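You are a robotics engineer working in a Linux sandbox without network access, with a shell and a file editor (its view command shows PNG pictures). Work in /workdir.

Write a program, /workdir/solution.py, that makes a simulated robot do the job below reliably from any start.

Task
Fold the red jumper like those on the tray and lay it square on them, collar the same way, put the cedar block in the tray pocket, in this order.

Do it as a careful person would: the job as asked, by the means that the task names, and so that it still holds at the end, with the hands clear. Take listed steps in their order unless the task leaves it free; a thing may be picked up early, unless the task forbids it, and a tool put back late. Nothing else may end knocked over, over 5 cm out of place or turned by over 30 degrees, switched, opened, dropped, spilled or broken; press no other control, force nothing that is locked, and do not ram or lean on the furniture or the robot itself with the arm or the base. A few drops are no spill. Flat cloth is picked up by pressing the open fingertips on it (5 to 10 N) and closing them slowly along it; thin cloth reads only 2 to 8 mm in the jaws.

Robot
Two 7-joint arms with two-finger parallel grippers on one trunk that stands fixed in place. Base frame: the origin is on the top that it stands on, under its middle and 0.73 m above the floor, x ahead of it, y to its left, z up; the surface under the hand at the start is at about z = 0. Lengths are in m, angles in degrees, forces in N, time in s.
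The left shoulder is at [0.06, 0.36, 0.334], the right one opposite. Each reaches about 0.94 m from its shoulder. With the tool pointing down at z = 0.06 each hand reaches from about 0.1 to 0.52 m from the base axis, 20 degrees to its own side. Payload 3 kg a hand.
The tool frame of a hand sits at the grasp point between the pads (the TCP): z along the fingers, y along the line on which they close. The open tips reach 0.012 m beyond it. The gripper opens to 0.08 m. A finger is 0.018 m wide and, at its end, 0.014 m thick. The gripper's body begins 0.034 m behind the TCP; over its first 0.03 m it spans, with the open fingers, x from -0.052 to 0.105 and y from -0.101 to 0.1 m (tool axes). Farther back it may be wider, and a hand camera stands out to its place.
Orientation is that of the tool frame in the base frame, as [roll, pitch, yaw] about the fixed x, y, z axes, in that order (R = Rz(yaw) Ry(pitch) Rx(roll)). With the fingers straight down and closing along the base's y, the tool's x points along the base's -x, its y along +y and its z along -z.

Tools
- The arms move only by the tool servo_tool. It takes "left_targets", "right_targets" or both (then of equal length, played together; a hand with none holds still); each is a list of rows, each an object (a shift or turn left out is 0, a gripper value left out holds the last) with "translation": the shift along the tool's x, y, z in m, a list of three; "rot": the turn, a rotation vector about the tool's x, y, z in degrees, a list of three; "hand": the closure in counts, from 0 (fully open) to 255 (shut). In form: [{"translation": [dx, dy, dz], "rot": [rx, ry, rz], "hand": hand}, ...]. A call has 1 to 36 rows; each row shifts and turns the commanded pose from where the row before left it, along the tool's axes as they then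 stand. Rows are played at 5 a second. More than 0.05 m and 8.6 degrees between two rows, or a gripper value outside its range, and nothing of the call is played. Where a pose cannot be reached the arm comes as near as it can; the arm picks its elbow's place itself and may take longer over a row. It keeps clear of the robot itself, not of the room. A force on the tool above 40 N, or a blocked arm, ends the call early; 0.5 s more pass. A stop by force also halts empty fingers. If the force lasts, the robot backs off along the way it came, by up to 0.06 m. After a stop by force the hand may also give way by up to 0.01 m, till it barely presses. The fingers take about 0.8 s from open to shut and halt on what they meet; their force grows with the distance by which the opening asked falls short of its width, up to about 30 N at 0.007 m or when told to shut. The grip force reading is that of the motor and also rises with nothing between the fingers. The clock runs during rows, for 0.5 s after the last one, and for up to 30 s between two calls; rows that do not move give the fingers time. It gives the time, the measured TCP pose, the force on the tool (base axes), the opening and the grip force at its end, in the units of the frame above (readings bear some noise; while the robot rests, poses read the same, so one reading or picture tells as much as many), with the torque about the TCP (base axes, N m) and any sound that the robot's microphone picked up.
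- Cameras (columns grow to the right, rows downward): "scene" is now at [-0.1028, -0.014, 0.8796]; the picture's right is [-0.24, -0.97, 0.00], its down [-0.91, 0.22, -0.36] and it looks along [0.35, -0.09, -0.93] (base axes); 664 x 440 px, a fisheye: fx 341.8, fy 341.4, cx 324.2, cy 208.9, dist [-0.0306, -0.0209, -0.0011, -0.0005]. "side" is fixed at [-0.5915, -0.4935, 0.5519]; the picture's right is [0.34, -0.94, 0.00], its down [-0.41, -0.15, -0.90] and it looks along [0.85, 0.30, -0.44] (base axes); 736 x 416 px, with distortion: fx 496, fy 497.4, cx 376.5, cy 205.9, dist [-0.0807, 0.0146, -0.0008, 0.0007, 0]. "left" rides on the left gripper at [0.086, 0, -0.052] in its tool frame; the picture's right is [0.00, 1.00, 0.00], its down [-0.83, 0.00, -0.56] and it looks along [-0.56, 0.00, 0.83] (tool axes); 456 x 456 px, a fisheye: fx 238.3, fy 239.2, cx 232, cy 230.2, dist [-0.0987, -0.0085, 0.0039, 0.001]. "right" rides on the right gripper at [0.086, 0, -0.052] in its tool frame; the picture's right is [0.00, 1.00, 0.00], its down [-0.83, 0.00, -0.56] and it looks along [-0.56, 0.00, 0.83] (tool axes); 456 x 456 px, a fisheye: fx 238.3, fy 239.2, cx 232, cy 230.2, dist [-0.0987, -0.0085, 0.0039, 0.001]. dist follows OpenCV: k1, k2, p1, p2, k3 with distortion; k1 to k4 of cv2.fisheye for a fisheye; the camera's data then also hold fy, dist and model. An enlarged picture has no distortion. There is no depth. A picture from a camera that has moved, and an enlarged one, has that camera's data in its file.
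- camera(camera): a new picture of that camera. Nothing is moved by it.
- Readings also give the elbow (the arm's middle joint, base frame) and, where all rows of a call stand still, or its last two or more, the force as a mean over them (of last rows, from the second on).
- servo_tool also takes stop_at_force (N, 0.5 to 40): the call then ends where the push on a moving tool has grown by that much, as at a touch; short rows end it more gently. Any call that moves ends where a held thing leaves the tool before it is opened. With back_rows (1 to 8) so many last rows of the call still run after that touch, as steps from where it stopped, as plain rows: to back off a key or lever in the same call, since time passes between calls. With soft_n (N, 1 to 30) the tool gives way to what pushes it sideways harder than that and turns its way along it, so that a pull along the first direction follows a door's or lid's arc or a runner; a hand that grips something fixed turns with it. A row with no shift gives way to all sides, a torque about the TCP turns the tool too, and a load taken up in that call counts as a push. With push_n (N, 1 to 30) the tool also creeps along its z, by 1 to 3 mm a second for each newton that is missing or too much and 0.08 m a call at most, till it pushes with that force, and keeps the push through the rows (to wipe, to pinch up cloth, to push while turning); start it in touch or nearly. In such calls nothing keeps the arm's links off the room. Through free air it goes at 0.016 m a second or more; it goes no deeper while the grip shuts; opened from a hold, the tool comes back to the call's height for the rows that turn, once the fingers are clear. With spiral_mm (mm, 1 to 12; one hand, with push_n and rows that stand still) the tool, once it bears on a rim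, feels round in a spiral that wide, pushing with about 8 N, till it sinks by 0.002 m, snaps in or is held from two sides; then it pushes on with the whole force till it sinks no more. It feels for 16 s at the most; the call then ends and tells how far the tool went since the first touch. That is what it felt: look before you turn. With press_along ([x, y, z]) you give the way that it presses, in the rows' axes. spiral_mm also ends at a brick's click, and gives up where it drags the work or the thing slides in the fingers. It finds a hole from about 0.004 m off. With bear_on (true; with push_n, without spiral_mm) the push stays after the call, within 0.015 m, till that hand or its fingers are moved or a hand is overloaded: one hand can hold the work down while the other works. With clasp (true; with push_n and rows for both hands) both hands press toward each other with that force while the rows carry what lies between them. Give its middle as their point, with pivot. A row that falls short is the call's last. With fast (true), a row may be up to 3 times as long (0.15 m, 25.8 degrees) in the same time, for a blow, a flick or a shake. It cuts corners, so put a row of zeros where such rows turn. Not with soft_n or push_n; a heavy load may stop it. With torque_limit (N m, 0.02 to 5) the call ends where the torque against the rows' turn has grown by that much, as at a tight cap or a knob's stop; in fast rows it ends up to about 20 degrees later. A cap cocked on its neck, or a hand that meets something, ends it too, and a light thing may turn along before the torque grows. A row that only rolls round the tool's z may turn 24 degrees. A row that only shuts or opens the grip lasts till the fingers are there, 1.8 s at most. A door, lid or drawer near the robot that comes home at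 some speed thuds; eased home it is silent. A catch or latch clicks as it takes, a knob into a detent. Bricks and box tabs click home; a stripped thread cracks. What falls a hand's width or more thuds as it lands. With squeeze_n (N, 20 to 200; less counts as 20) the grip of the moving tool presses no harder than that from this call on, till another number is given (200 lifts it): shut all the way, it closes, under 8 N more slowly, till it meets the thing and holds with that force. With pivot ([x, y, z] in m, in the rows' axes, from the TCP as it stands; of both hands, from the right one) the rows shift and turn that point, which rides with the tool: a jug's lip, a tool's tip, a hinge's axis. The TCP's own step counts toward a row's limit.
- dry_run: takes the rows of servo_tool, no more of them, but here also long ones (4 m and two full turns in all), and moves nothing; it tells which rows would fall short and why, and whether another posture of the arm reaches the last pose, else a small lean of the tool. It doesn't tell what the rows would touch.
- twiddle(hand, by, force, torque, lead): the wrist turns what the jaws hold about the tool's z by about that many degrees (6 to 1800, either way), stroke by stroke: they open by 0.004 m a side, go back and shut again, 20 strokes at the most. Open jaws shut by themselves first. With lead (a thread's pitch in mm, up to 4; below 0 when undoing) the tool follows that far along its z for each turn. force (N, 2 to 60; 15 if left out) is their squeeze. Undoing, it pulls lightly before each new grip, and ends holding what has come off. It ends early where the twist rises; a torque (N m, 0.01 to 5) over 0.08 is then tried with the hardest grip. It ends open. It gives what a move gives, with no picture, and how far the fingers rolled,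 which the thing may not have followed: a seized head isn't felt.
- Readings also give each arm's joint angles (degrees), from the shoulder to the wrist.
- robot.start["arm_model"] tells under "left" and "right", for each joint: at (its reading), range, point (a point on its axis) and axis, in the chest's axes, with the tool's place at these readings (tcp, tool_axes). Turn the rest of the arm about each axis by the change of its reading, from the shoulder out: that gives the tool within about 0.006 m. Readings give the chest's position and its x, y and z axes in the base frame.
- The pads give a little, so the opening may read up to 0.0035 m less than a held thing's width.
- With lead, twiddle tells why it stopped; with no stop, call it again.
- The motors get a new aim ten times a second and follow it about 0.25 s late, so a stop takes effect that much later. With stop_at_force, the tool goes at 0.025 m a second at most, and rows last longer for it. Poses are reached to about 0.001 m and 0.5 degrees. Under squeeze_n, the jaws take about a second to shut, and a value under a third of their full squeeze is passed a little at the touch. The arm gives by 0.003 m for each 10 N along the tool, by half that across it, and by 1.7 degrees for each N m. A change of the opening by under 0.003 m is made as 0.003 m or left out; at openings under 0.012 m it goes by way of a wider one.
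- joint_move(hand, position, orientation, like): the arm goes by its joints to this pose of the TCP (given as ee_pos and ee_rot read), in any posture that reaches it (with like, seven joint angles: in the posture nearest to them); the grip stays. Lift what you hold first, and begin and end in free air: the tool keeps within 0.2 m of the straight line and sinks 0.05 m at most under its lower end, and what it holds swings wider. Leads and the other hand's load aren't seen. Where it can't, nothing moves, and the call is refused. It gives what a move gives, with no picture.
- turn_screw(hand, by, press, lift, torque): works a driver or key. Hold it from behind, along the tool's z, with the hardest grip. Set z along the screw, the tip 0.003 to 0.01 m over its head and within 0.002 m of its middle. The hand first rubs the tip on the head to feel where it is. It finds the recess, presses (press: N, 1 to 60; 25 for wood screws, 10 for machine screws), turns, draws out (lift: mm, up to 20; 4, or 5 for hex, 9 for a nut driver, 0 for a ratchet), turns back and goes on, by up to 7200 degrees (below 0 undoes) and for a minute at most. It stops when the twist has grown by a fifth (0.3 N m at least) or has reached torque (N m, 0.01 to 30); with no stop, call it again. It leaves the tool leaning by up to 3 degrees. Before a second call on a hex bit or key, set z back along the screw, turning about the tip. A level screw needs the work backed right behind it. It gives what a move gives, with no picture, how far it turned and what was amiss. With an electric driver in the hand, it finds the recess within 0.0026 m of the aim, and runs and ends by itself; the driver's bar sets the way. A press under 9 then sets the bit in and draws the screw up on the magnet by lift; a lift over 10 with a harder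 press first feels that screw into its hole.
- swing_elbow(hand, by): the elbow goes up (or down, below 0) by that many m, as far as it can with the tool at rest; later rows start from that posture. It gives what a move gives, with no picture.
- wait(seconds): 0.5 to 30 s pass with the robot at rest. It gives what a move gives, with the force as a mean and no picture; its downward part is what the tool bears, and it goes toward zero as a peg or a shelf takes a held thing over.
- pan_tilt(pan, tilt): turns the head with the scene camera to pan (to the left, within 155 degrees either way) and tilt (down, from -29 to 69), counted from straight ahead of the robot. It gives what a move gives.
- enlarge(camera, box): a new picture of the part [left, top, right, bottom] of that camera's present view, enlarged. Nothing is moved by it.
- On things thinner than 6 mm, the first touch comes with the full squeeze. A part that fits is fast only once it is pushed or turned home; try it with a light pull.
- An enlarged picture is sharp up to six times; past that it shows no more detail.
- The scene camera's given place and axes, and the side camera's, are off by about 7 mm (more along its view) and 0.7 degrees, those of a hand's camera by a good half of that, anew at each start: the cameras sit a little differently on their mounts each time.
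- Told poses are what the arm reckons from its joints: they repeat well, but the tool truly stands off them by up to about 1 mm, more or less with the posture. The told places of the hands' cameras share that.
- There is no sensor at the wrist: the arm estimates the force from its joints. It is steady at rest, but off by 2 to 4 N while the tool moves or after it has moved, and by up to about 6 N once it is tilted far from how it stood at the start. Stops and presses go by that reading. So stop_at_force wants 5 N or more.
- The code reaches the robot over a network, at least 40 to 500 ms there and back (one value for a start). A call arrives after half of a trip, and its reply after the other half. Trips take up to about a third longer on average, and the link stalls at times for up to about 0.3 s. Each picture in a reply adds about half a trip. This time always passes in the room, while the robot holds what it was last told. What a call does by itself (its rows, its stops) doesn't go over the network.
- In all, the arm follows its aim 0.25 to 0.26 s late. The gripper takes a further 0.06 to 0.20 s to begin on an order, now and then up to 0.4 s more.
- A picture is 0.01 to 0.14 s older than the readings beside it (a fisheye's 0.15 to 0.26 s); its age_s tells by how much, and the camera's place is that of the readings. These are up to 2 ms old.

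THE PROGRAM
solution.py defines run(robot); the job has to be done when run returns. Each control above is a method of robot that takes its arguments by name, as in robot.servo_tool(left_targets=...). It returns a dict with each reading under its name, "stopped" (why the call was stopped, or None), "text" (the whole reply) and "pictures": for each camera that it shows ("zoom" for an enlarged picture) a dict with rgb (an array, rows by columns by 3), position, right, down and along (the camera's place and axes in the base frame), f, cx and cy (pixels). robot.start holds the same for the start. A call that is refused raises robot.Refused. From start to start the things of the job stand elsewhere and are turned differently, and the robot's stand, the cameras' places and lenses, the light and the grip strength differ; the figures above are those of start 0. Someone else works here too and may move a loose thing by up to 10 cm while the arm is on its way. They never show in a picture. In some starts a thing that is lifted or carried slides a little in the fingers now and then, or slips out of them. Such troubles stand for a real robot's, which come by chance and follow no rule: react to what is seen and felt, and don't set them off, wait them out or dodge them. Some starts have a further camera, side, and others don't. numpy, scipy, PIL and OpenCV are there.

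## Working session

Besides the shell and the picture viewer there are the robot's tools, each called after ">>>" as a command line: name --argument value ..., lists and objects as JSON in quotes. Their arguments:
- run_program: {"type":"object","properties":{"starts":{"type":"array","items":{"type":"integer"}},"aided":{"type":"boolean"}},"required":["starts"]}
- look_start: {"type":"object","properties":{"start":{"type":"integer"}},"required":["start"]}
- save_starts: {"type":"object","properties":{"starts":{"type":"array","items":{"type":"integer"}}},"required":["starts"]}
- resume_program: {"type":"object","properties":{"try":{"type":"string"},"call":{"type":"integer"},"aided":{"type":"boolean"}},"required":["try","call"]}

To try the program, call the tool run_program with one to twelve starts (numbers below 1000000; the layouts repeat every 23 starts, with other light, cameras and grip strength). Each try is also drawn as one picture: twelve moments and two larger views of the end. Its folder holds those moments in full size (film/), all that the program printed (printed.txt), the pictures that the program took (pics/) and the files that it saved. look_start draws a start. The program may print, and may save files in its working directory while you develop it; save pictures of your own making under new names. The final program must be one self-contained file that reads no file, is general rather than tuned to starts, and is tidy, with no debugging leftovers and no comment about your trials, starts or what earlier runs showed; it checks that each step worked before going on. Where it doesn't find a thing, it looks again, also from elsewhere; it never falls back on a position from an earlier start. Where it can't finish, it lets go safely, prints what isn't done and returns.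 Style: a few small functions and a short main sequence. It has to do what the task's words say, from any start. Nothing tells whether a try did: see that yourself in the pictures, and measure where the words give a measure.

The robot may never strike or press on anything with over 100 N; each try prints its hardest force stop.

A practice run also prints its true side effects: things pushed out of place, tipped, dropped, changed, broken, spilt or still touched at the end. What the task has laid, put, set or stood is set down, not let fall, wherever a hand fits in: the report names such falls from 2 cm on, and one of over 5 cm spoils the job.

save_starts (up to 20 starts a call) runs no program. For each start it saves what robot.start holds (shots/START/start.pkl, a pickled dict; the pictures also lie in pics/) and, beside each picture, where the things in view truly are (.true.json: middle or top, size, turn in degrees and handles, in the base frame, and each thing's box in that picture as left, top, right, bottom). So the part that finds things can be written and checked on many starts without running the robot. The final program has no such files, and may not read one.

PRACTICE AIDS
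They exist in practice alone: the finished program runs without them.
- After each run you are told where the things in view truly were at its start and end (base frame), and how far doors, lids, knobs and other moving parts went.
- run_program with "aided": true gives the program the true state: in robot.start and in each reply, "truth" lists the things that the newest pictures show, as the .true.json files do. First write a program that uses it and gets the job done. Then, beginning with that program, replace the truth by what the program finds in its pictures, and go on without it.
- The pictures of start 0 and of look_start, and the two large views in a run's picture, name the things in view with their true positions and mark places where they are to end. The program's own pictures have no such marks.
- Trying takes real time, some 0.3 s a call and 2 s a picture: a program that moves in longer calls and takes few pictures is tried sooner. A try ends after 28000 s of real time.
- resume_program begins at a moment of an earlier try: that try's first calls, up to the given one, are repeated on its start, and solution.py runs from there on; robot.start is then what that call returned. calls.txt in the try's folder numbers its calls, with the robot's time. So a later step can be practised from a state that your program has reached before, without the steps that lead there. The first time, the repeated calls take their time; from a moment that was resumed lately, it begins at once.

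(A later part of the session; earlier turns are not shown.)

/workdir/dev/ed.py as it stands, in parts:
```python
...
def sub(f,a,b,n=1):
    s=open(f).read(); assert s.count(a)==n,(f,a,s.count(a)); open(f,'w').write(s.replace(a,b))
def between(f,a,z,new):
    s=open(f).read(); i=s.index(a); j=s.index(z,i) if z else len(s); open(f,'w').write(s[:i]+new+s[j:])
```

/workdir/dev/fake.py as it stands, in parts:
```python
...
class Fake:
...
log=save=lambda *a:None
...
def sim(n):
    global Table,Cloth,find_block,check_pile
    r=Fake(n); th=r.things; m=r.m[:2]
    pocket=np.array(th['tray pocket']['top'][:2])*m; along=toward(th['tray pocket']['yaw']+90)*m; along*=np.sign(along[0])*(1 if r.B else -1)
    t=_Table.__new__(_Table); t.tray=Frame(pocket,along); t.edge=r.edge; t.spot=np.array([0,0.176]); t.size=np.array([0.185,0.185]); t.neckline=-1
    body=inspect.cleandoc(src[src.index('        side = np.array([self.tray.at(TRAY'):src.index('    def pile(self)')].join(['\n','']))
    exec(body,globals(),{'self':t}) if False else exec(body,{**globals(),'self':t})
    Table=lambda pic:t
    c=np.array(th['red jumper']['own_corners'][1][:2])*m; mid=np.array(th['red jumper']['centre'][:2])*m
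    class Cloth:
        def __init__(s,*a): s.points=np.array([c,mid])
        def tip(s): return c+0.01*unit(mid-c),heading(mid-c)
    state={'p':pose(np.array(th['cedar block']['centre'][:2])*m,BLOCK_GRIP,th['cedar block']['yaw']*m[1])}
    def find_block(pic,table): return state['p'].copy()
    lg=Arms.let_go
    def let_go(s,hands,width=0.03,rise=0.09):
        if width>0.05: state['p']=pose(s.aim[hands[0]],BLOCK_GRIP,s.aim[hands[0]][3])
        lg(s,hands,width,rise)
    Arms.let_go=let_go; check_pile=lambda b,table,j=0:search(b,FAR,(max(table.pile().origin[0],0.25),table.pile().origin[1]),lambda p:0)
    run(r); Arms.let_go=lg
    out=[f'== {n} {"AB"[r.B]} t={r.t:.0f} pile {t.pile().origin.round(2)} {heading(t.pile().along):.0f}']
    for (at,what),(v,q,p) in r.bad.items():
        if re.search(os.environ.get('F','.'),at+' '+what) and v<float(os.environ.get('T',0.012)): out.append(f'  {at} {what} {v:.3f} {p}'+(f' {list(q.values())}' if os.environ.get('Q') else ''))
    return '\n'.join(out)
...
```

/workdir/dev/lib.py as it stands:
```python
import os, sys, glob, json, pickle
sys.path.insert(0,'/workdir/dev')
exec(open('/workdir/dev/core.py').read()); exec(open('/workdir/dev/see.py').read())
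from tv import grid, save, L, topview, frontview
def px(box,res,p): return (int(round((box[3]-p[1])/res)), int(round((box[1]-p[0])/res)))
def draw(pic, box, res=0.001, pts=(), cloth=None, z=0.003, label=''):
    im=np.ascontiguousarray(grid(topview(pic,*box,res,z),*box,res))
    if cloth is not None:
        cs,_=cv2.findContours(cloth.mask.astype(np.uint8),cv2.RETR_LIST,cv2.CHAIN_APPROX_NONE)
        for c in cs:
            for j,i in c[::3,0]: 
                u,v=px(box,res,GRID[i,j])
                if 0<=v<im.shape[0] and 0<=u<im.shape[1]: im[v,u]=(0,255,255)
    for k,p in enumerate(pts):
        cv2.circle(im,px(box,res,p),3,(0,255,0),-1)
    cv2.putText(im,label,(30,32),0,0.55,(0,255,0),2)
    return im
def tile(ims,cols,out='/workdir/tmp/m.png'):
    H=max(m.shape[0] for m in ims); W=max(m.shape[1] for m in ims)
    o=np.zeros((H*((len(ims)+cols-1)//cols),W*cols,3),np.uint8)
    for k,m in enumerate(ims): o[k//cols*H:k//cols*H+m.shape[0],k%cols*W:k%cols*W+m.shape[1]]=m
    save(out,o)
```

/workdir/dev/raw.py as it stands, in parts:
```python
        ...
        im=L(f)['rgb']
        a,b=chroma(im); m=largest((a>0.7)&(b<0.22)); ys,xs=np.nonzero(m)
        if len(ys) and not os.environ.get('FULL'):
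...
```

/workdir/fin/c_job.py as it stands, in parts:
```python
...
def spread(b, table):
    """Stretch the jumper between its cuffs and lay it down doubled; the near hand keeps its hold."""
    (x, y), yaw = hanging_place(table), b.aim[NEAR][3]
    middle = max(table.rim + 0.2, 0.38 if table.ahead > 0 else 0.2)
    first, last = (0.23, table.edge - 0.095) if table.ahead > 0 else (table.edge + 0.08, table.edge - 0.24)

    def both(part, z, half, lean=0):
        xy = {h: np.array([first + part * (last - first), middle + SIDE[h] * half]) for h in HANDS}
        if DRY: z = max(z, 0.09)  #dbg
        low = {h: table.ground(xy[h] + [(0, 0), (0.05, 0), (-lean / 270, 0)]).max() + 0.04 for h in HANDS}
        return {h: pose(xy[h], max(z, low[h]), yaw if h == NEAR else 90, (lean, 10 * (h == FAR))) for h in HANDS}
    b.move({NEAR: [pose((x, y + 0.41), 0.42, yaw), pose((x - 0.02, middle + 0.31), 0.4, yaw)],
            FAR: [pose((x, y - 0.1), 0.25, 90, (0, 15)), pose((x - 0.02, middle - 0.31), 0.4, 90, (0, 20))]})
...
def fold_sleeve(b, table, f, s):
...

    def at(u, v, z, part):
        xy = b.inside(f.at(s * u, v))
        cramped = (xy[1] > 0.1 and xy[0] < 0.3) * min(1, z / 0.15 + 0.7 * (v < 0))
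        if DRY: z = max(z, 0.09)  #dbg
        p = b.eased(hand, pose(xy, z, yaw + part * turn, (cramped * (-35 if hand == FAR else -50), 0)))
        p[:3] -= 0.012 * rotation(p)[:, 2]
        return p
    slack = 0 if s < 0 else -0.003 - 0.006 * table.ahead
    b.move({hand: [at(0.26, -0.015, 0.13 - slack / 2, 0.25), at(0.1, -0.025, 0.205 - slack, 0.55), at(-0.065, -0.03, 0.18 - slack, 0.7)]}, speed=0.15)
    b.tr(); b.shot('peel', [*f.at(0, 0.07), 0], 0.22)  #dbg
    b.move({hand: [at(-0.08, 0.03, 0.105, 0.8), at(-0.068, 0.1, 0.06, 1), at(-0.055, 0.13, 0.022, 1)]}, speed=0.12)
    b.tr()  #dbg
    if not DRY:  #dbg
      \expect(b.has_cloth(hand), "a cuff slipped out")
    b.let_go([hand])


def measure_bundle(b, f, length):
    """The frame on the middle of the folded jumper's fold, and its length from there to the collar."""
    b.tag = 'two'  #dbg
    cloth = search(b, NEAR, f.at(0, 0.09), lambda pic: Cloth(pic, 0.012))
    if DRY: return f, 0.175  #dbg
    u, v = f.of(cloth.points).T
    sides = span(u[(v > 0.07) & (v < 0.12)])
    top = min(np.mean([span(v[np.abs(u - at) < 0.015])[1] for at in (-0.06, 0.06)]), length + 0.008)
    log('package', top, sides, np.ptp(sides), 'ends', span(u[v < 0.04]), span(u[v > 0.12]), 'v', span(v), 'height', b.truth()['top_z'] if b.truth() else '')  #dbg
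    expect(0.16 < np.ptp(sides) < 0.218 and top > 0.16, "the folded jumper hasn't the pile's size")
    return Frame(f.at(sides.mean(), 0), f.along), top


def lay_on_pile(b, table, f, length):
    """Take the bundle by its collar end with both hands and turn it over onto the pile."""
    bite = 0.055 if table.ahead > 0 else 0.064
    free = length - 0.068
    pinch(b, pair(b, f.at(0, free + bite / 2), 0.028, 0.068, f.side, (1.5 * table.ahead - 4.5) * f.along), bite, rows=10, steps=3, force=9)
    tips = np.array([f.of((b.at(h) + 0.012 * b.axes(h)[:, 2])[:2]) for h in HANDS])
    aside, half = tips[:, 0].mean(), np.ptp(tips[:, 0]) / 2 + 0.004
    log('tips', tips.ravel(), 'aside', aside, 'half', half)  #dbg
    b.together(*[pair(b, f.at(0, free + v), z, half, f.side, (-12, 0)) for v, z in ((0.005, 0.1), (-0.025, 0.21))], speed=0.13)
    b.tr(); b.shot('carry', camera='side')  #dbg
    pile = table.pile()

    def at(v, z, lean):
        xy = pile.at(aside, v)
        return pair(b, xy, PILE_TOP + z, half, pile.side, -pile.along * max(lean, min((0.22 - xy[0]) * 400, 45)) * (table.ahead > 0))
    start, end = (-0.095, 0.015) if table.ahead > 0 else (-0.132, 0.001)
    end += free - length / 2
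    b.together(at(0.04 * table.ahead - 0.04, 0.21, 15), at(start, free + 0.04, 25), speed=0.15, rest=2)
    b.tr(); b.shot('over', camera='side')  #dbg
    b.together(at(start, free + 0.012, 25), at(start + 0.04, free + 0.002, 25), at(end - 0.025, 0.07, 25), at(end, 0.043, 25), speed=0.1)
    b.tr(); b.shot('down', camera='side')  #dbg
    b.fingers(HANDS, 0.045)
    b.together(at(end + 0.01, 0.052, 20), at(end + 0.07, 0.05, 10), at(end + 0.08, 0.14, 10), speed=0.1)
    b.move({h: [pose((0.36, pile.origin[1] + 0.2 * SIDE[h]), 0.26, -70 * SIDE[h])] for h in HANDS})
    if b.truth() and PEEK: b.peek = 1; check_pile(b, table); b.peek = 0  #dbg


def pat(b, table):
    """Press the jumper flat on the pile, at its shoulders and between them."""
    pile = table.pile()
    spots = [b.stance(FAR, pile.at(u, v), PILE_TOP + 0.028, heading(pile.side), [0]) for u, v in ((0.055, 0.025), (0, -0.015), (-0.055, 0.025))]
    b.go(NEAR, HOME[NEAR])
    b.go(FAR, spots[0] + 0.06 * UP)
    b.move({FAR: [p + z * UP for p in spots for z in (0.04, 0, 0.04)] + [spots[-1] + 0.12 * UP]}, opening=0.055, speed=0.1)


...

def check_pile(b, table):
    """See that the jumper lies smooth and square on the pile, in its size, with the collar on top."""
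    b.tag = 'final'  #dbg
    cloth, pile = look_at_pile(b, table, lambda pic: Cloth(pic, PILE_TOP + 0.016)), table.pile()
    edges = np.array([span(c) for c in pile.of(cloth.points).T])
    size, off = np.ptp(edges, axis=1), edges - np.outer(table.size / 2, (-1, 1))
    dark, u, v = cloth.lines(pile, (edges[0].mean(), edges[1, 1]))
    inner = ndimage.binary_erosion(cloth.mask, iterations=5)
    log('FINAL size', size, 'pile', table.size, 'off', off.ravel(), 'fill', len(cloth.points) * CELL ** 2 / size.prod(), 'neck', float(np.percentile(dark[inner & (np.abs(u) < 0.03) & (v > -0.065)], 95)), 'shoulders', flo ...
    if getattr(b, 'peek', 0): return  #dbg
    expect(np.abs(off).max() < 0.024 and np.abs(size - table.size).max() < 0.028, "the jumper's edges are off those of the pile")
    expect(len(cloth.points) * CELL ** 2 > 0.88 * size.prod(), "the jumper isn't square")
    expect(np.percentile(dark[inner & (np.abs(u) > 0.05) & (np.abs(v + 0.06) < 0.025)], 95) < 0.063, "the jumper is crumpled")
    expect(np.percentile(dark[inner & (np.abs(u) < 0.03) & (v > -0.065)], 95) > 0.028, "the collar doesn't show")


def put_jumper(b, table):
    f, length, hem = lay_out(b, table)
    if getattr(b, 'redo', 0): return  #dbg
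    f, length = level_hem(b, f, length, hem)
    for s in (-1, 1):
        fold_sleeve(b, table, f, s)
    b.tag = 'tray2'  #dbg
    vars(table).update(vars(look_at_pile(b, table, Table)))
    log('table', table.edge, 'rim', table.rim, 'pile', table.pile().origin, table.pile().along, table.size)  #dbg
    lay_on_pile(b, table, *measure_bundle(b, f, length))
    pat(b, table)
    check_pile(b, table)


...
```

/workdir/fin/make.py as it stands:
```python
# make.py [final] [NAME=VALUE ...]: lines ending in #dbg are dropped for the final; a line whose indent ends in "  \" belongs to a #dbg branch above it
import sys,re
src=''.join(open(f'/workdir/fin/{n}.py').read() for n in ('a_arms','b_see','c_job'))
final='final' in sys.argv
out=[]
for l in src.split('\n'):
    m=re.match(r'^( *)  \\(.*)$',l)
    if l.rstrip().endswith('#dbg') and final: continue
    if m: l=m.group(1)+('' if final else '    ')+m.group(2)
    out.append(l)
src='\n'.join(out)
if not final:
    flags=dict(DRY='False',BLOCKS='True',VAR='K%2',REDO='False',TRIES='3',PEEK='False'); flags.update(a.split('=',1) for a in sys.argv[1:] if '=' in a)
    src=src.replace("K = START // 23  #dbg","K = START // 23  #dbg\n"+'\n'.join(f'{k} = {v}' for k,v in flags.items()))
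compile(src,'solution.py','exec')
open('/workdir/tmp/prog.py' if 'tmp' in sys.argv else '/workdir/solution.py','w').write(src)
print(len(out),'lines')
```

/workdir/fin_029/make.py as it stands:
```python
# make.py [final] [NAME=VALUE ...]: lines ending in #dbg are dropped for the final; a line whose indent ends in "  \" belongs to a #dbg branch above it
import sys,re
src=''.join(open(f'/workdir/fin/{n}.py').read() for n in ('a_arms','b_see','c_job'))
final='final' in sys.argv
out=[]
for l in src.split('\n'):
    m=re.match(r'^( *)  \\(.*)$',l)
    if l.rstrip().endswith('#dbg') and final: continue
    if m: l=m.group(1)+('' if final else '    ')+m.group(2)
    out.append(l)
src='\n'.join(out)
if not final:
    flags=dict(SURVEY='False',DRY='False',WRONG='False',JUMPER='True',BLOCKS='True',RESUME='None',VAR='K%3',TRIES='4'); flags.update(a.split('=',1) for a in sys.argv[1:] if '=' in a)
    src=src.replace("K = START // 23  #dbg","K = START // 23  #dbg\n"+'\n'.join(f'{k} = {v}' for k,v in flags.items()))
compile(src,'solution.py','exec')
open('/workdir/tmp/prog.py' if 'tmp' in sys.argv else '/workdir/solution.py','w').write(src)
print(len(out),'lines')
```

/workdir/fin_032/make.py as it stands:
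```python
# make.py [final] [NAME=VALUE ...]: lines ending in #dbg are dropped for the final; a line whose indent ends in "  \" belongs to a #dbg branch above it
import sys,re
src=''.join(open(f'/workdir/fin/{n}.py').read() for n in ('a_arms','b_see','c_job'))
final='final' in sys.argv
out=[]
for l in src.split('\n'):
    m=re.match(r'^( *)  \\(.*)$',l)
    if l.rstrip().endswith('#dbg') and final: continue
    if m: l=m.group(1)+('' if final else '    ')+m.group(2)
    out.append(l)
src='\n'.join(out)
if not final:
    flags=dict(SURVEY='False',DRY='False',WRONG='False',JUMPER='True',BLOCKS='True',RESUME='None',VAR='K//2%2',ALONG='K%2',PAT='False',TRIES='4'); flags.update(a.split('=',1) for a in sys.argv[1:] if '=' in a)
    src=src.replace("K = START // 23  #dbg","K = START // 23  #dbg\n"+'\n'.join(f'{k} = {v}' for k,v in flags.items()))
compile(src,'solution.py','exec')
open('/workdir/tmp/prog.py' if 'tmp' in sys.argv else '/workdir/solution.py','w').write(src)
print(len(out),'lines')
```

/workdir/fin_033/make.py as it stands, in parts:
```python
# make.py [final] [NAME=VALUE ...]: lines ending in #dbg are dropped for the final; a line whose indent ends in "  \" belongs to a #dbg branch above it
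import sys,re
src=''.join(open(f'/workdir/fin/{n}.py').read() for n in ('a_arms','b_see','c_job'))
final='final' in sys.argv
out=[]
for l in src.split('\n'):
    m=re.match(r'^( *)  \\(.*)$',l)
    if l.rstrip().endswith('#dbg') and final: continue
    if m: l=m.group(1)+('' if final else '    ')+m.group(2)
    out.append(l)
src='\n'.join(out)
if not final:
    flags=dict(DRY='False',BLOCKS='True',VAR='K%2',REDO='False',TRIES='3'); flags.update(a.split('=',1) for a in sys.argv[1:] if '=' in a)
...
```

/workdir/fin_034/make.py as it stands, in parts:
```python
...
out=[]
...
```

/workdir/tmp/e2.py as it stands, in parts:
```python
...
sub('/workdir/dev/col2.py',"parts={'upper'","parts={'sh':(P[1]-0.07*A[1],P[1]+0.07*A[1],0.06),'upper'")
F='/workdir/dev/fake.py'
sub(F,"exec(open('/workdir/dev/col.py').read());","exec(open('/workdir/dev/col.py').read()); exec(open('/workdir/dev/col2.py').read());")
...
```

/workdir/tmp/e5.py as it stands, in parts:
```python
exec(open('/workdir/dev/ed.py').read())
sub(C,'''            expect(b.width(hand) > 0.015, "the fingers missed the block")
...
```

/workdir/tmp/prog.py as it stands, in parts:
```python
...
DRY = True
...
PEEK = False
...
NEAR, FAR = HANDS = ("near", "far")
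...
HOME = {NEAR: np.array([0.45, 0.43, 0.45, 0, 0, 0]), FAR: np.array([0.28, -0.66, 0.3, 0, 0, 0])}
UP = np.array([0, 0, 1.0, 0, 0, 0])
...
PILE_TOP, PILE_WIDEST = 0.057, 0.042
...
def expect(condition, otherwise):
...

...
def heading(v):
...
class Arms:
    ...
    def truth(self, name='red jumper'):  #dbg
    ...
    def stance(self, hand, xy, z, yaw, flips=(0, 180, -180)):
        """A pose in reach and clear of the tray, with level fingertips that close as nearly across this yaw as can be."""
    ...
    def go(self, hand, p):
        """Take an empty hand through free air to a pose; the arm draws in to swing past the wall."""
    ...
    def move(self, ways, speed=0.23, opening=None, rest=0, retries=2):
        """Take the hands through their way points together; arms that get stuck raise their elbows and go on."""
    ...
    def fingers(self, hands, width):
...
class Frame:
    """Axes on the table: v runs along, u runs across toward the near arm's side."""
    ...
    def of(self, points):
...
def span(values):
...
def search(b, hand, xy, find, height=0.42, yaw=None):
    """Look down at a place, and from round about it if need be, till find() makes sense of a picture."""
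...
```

View /workdir/tmp/m.png

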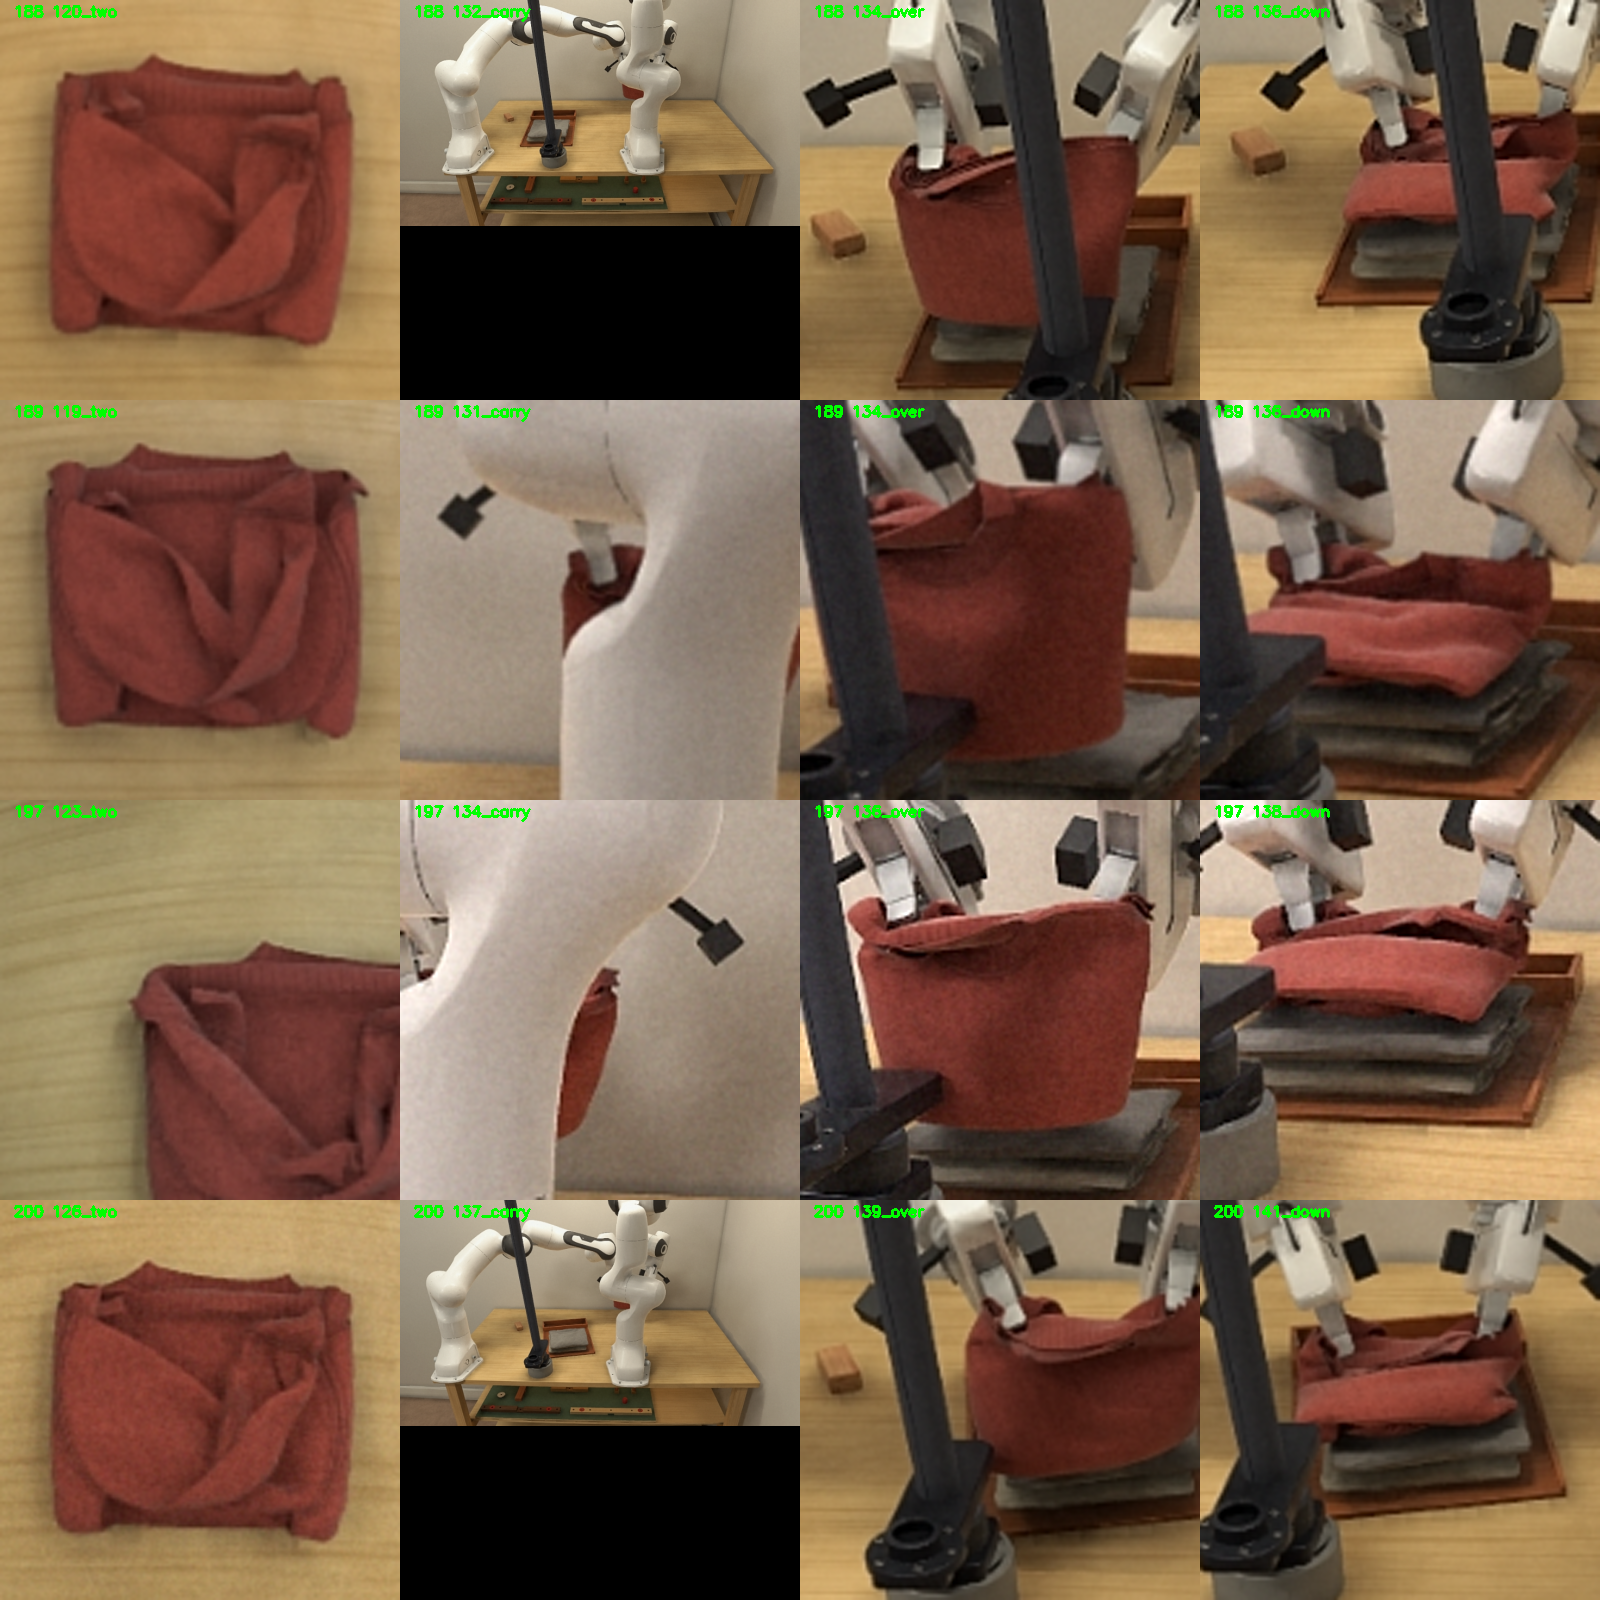

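```bash
cd /workdir; sed -i 's/a,b=chroma(im); m=largest((a>0.7)&(b<0.22))/r_,g_,b_=np.log(cv2.GaussianBlur(im,(0,0),1).astype(float)+4).transpose(2,0,1); m=largest((r_-2*g_+b_>0.4)\&(r_-g_>0.45))/' dev/raw.py; M=0.8 python3 dev/raw.py 034 two,over,down,end 400 4 185,186,201,187; for s in 185 186 201 187; do grep -A12 "^tips" runs/034_start$s/log.txt | grep -v "^\[" | cut -c1-200 | head -5; done
```

```text
16
tips [ 0.062  0.128 -0.059  0.127] aside 0.002 half 0.065
    near [0.443 0.458 0.206] [-92. -13. -17.] F [-0.2, 0.3, -0.8] w 0.0081 q [-41, -5, 22, 142, 16, 62, -121] elb [0.12 0.37 0.66] 
    far [0.44  0.329 0.203] [ 88. -12.  17.] F [-0.8, 0.0, 0.8] w 0.0075 q [47, 49, 16, 68, 9, 57, -36] elb [ 0.24 -0.13  0.48] 
    T [[0.438, 0.449, 0.215], [0.434, 0.32, 0.213], [0.445, 0.464, 0.198], [0.439, 0.347, 0.193]] [0.407, 0.389, 0.188] 0.11 0.226
    near [ 0.094 -0.03   0.2  ] [-90. -55. -42.] F [-0.7, 1.7, -0.3] w 0.0075 q [3, -10, 58, 160, 92, 76, -99] elb [0.04 0.29 0.65] 
tips [ 0.061  0.14  -0.058  0.14 ] aside 0.002 half 0.063
    near [0.328 0.349 0.208] [-93. -16. -17.] F [0.2, -1.4, -2.8] w 0.0097 q [-34, -32, 29, 164, 31, 68, -122] elb [-0.01  0.27  0.64] 
    far [0.323 0.222 0.207] [ 87. -14.  17.] F [0.2, 0.2, -2.0] w 0.0099 q [56, 21, 7, 112, 27, 42, -45] elb [ 0.16 -0.2   0.6 ] 
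    T [[0.336, 0.344, 0.22], [0.322, 0.212, 0.214], [0.321, 0.35, 0.196], [0.318, 0.243, 0.195]] [0.34, 0.282, 0.185] 0.1 0.232
    near [0.444 0.044 0.207] [-84.   2. -17.] F [0.9, -0.7, -0.2] w 0.0094 q [-47, -10, 86, 142, 42, 33, -79] elb [0.09 0.27 0.65] 
tips [ 0.062  0.135 -0.06   0.135] aside 0.001 half 0.065
    near [0.334 0.333 0.206] [-90. -15. -17.] F [-0.7, -0.4, 1.0] w 0.0084 q [-29, -31, 28, 164, 32, 66, -116] elb [-0.01  0.28  0.64] 
    far [0.334 0.205 0.205] [ 90. -15.  17.] F [-0.1, -0.4, 1.2] w 0.009 q [51, 20, 10, 114, 27, 42, -49] elb [ 0.17 -0.21  0.6 ] 
    T [[0.343, 0.329, 0.229], [0.333, 0.191, 0.226], [0.331, 0.321, 0.213], [0.332, 0.202, 0.199]] [0.351, 0.269, 0.181] 0.12 0.231
    near [0.472 0.018 0.202] [-92.  -1. -17.] F [-1.4, -2.5, -0.9] w 0.0084 q [-25, 12, 62, 136, 8, 29, -63] elb [0.18 0.34 0.63] 
tips [ 0.061  0.141 -0.059  0.14 ] aside 0.001 half 0.064
    near [0.296 0.353 0.206] [-91. -23. -17.] F [0.5, -2.3, -1.1] w 0.009 q [-29, -32, 23, 166, 25, 72, -117] elb [-0.01  0.28  0.64] 
    far [0.295 0.225 0.205] [ 89. -22.  17.] F [2.2, -0.6, -1.0] w 0.0081 q [49, 22, 15, 112, 30, 46, -48] elb [ 0.17 -0.2   0.6 ] 
    T [[0.297, 0.349, 0.207], [0.298, 0.209, 0.225], [0.296, 0.336, 0.216], [0.289, 0.241, 0.197]] [0.305, 0.28, 0.183] 0.12 0.233
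    near [0.441 0.002 0.207] [-98.  -2. -17.] F [-0.9, -2.1, -0.7] w 0.0089 q [-22, 7, 63, 138, 16, 30, -70] elb [0.16 0.32 0.64] 
```

View /workdir/tmp/m.png

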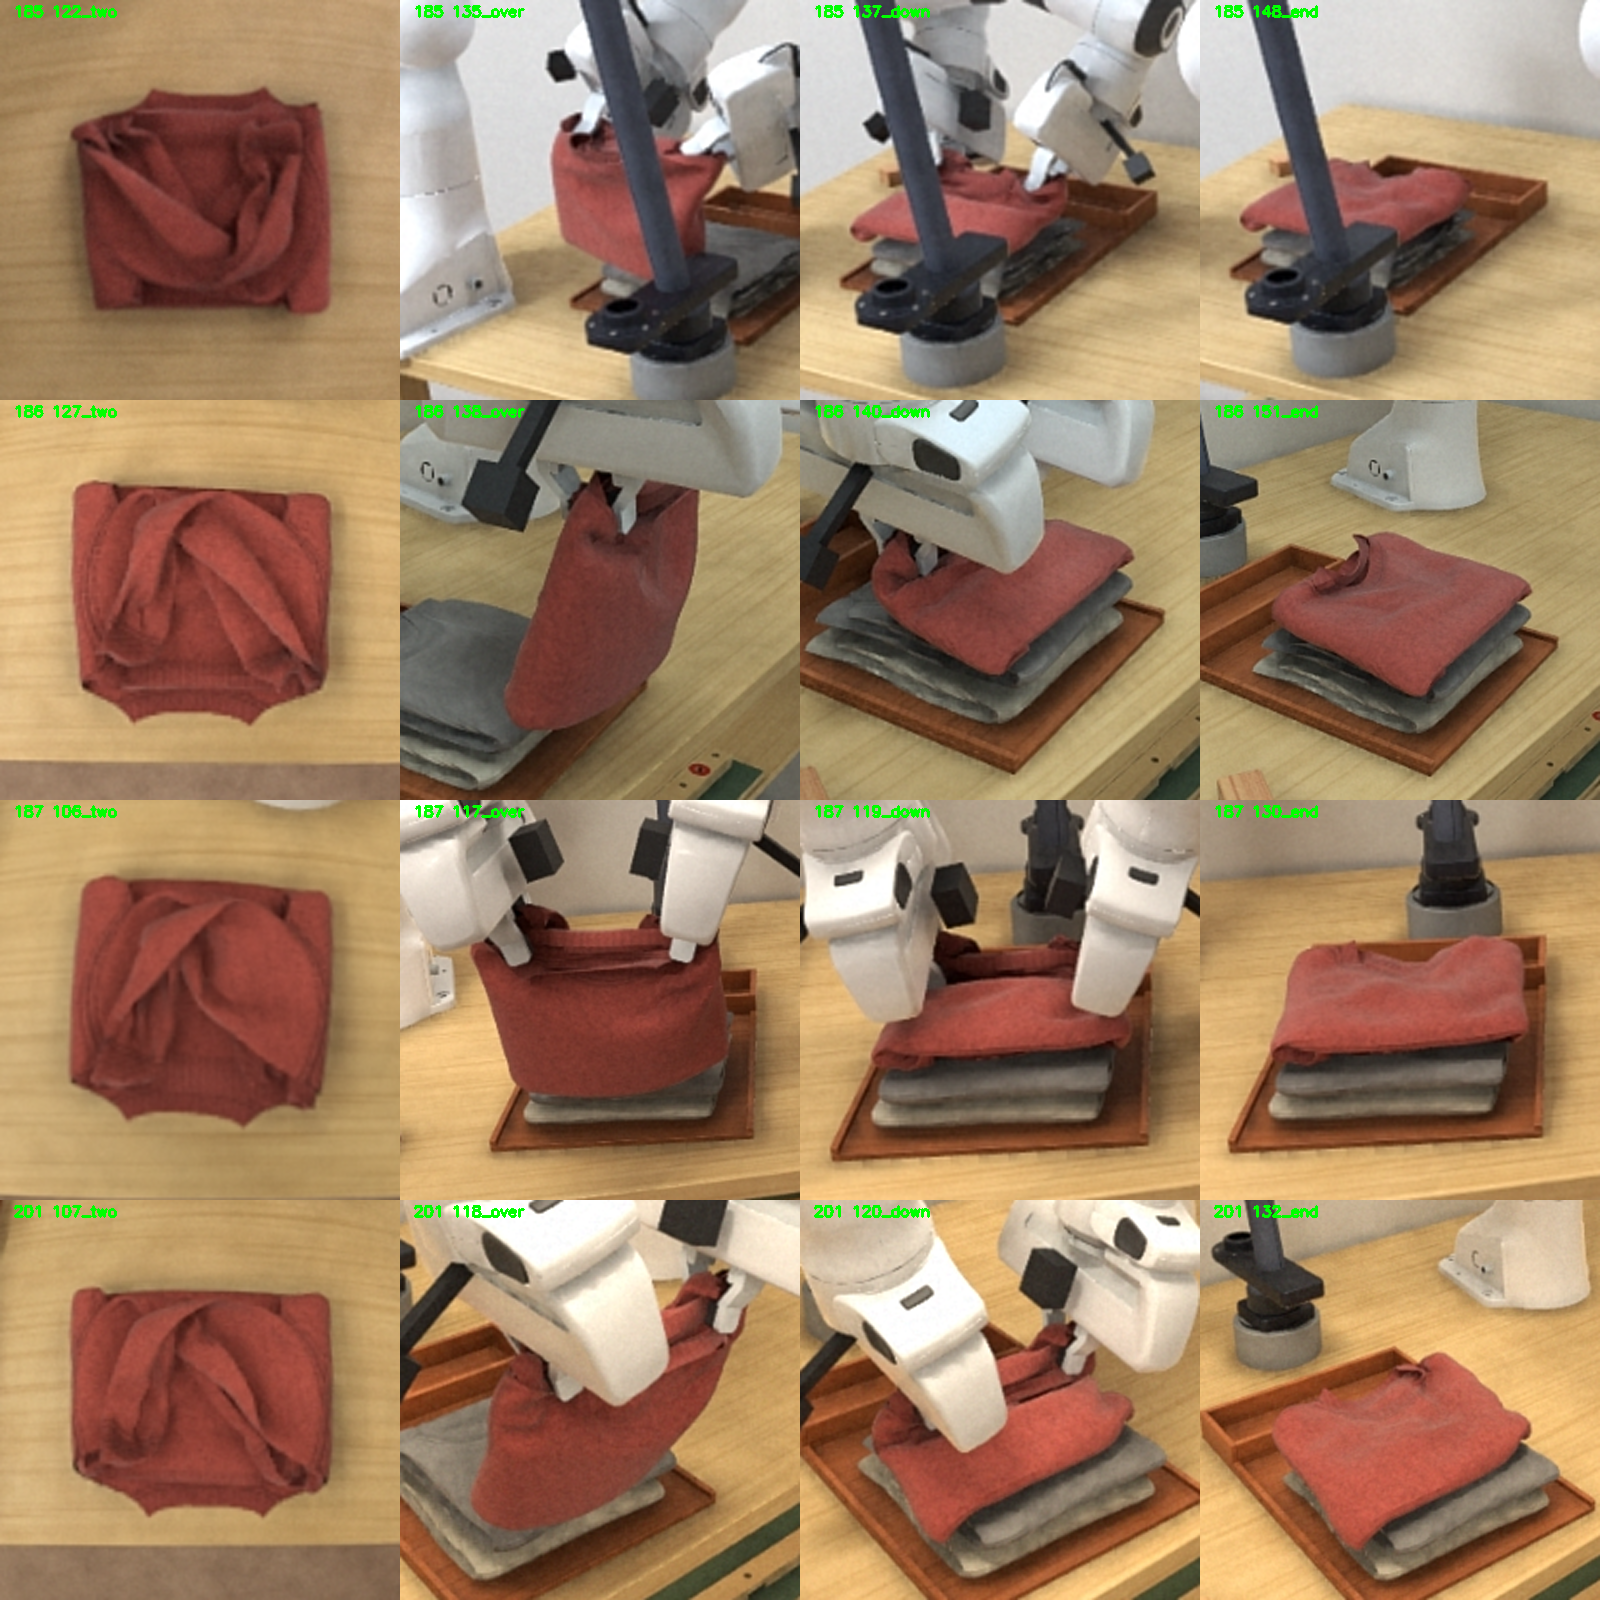

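```bash
cd /workdir; cat > tmp/e6.py <<'EOF'
exec(open('/workdir/dev/ed.py').read())
sub(C,"(table.edge + 0.08, table.edge - 0.24)","(table.edge + 0.08, table.edge - 0.255)")
sub(C,"-0.003 - 0.006 * table.ahead","-0.005 - 0.005 * table.ahead")
between(C,"def measure_bundle","def lay_on_pile",'''def measure_bundle(b, f, length):
    """The frame on the middle of the folded jumper's fold, and its length from there to the collar."""
    def outline(pic):
        if DRY: return [(-0.095, 0.095), (0, 0.175)]  #dbg
        u, v = f.of(Cloth(pic, 0.012).points).T
        log('outline', span(u[(v > 0.07) & (v < 0.12)]), *[span(v[np.abs(u - at) < 0.015]) for at in (-0.06, 0.06)], 'ends', span(u[v < 0.04]), span(u[v > 0.12]))  #dbg
        return span(u[(v > 0.07) & (v < 0.12)]), np.mean([span(v[np.abs(u - at) < 0.015]) for at in (-0.06, 0.06)], axis=0)
    b.tag = 'two'  #dbg
    sides, ends = np.mean([search(b, NEAR, f.at(0, 0.09), outline, yaw=yaw) for yaw in (90, -90)], axis=0)
    log('package', ends, sides, np.ptp(sides), 'length', length)  #dbg
    expect(0.16 < np.ptp(sides) < 0.218 and np.ptp(ends) > 0.158, "the folded jumper hasn't the pile's size")
    return Frame(f.at(sides.mean(), ends[0]), f.along), min(np.ptp(ends), length + 0.008)


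def look_at_pile(b, table, find, yaw=0):
    x, y = table.pile().origin
    return search(b, FAR, (max(x, 0.25), y), find, yaw=yaw)


def measure_pile(b, table):
    """The frame to lay the bundle by: the pile seen from both sides, turned against the slant that the bundle hangs at."""
    b.tag = 'tray2'  #dbg
    views = [look_at_pile(b, table, Table, yaw) for yaw in (180, 0)]
    for t in views: log('table', t.edge, 'rim', t.rim, 'pile', t.pile().origin, t.pile().along, t.size)  #dbg
    table.tray, table.spot = views[-1].tray, views[-1].spot
    piles, slant = [v.pile() for v in views], 0.06 + 0.03 * table.ahead
    return Frame(np.mean([p.at(0.006, 0) for p in piles], axis=0), sum(p.along - slant * p.side for p in piles))


''')
sub(C,"def lay_on_pile(b, table, f, length):","def lay_on_pile(b, table, pile, f, length):")
sub(C,'''    pile = table.pile()

    def at(v, z, lean):''','''
    def at(v, z, lean):''')
sub(C,"(-0.095, 0.015) if table.ahead > 0 else (-0.132, 0.001)","(-0.093, 0.018) if table.ahead > 0 else (-0.139, 0)")
sub(C,"if b.truth() and PEEK:","if PEEK:")
between(C,"def pat(","def check_pile",'''def smooth(b, table):
    """Stroke the collar open, then pat the jumper flat at its shoulders and between them."""
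    pile = table.pile()

    def at(u, v, z):
        return b.stance(FAR, pile.at(u, v), PILE_TOP + 0.028, heading(pile.side), [0]) + z * UP
    strokes = [at(u, v, z) for u in (-0.04, 0, 0.04) for v, z in ((0.022, 0.035), (0.022, 0.008), (0.09, 0.004), (0.09, 0.035))]
    pats = [at(u, v, z) for u, v in ((0.055, 0.025), (0, -0.015), (-0.055, 0.025)) for z in (0.04, 0, 0.04)]
    b.go(NEAR, HOME[NEAR])
    b.go(FAR, strokes[0] + 0.04 * UP)
    b.fingers([FAR], 0.013)
    b.move({FAR: strokes}, speed=0.12)
    b.fingers([FAR], 0.055)
    b.move({FAR: pats + [pats[-1] + 0.08 * UP]}, speed=0.1)


''')
between(C,"    b.tag = 'tray2'  #dbg\n    vars(table)","    check_pile(b, table)\n\n\ndef first",'''    lay_on_pile(b, table, measure_pile(b, table), *measure_bundle(b, f, length))
    smooth(b, table)
''')
sub('/workdir/dev/fake.py',"check_pile=lambda b,table,j=0:search(b,FAR,(max(table.pile().origin[0],0.25),table.pile().origin[1]),lambda p:0)","check_pile=lambda b,table:look_at_pile(b,table,lambda p:0)")
EOF
python3 tmp/e6.py; export OMP_NUM_THREADS=1; python3 fin/make.py tmp DRY=True; python3 dev/fake.py all > tmp/f.txt 2>&1; python3 dev/fs.py | cut -c1-200; grep == tmp/f.txt | cut -d' ' -f2-4 | tr '\n' ';'
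```

```text
1007 lines
level_hem:734 arms sh-hub 0.005 [[0.49, 0.73, 0.12], [0.31, 0.29, 0.12]] | 16A 18A
level_hem:735/pinch:573 arms sh-hub 0.008 [[0.43, 0.73, 0.2], [0.3, 0.28, 0.11]] | 16A
fold_sleeve:775 arms sh-palm -0.009 [[0.45, 0.43, 0.45], [0.2, 0.28, 0.2]] | 15B 17B 19B 2B 3B 6B 12B 8B
fold_sleeve:777 arms sh-hub -0.018 [[0.45, 0.43, 0.45], [0.2, 0.28, 0.12]] | 8B 15B 2B
fold_sleeve:777 arms sh-palm 0.004 [[0.45, 0.43, 0.45], [0.2, 0.27, 0.17]] | 8B
lay_on_pile:817/pinch:575 arms hub-hub 0.003 [[0.31, 0.27, 0.02], [0.31, 0.13, 0.02]] | 8B
lay_on_pile:817/pinch:576 arms hub-hub 0.003 [[0.31, 0.27, 0.02], [0.31, 0.13, 0.02]] | 8B
lay_on_pile:821 arms hub-hub 0.002 [[0.3, 0.27, 0.04], [0.3, 0.13, 0.04]] | 8B
lay_on_pile:829 arms hub-hub -0.013 [[0.09, 0.07, 0.2], [0.08, -0.06, 0.2]] | 9A 7A 20A
lay_on_pile:831 arms hub-hub -0.021 [[0.31, 0.03, 0.1], [0.31, -0.1, 0.1]] | 17B 6B 9A 15B 0A 19B 2B 7A 12B 22A 5A 13A 3B 14A 4A 11A 21A 16A 1A 20A 18A 8B 10A
lay_on_pile:833 arms hub-hub -0.021 [[0.31, 0.03, 0.1], [0.31, -0.1, 0.1]] | 17B 6B 15B 0A 19B 2B 7A 12B 22A 5A 9A 13A 3B 14A 4A 11A 21A 16A 1A 20A 18A 8B 10A
lay_on_pile:834 arms hub-hub -0.017 [[0.31, 0.04, 0.11], [0.31, -0.1, 0.11]] | 22A 7A 17B 5A 2B 13A 9A 6B 0A 4A 19B 1A 3B 12B 8B 14A 21A 20A 18A 11A 16A 15B 10A
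park_block:944/set_block:928 arms hub-sh 0.005 [[0.36, -0.35, 0.12], [0.28, -0.66, 0.3]] | 8B
park_block:944/set_block:934 arms hub-sh 0.005 [[0.36, -0.35, 0.12], [0.28, -0.66, 0.3]] | 8B
park_block:944/set_block:935 arms hub-sh 0.008 [[0.36, -0.35, 0.16], [0.28, -0.66, 0.3]] | 8B
pocket_block:956/take_block:906 arms hub-sh 0.006 [[0.36, -0.35, 0.13], [0.28, -0.66, 0.3]] | 8B
pocket_block:956/take_block:917 arms hub-sh 0.006 [[0.36, -0.35, 0.13], [0.28, -0.66, 0.3]] | 8B
pocket_block:958/set_block:928 arms hub-sh -0.008 [[0.29, -0.28, 0.19], [0.28, -0.66, 0.3]] | 8B
pocket_block:958/set_block:928 arms palm-sh -0.006 [[0.21, -0.21, 0.18], [0.28, -0.66, 0.3]] | 8B
face_jumper:968/search:559 near backwall -0.013 [[0.34, 0.4, 0.3], [0.48, 0.09, 0.32]] | 19B
face_jumper:968/search:561 near backwall -0.013 [[0.34, 0.4, 0.3], [0.28, -0.66, 0.3]] | 19B
0 A t=314;1 A t=312;4 A t=310;5 A t=314;7 A t=312;9 A t=309;10 A t=314;11 A t=312;13 A t=312;14 A t=315;16 A t=319;18 A t=315;20 A t=311;21 A t=315;22 A t=310;2 B t=287;3 B t=285;6 B t=286;8 B t=287;12 B t=288;15 B t=285;17 B t=282;19 B t=284;
```

```bash
cd /workdir; cat > tmp/e7.py <<'EOF'
exec(open('/workdir/dev/ed.py').read())
sub(C,"        cramped = (xy[1] > 0.1 and xy[0] < 0.3) * min(1, z / 0.15 + 0.7 * (v < 0))","        lean = (xy[1] > 0.1 and xy[0] < 0.3) * min(333 * z + 35 * (v < 0), 35 if hand == FAR else 50)")
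sub(C,"(cramped * (-35 if hand == FAR else -50), 0)","(-lean, 0)")
EOF
python3 tmp/e7.py; export OMP_NUM_THREADS=1; python3 fin/make.py tmp DRY=True; F=fold_sl python3 dev/fake.py 8,2,15,17; python3 fin/make.py TRIES=1 PEEK=True; rm -rf fin_035; cp -r fin fin_035; ls runs/034_start184 | grep -v pkl
```

```text
1007 lines
== 8 B t=287 pile [ 0.29 -0.13] 178
  fold_sleeve:775 arms sh-palm -0.002 [[0.45, 0.43, 0.45], [0.2, 0.26, 0.19]]
  fold_sleeve:777 arms sh-palm 0.008 [[0.45, 0.43, 0.45], [0.2, 0.27, 0.17]]
== 2 B t=288 pile [ 0.32 -0.04] -174
  fold_sleeve:775 arms sh-palm -0.009 [[0.45, 0.43, 0.45], [0.2, 0.27, 0.2]]
  fold_sleeve:777 arms sh-hub 0.011 [[0.45, 0.43, 0.45], [0.31, 0.35, 0.07]]
== 15 B t=285 pile [ 0.31 -0.06] -170
  fold_sleeve:775 arms sh-palm -0.009 [[0.45, 0.43, 0.45], [0.2, 0.28, 0.2]]
  fold_sleeve:777 arms sh-hub 0.011 [[0.45, 0.43, 0.45], [0.31, 0.34, 0.07]]
== 17 B t=282 pile [ 0.33 -0.04] 178
  fold_sleeve:775 arms sh-palm -0.009 [[0.45, 0.43, 0.45], [0.2, 0.29, 0.2]]
1007 lines
calls.txt
film
film.png
log.txt
pics
printed.txt
solution.py
```

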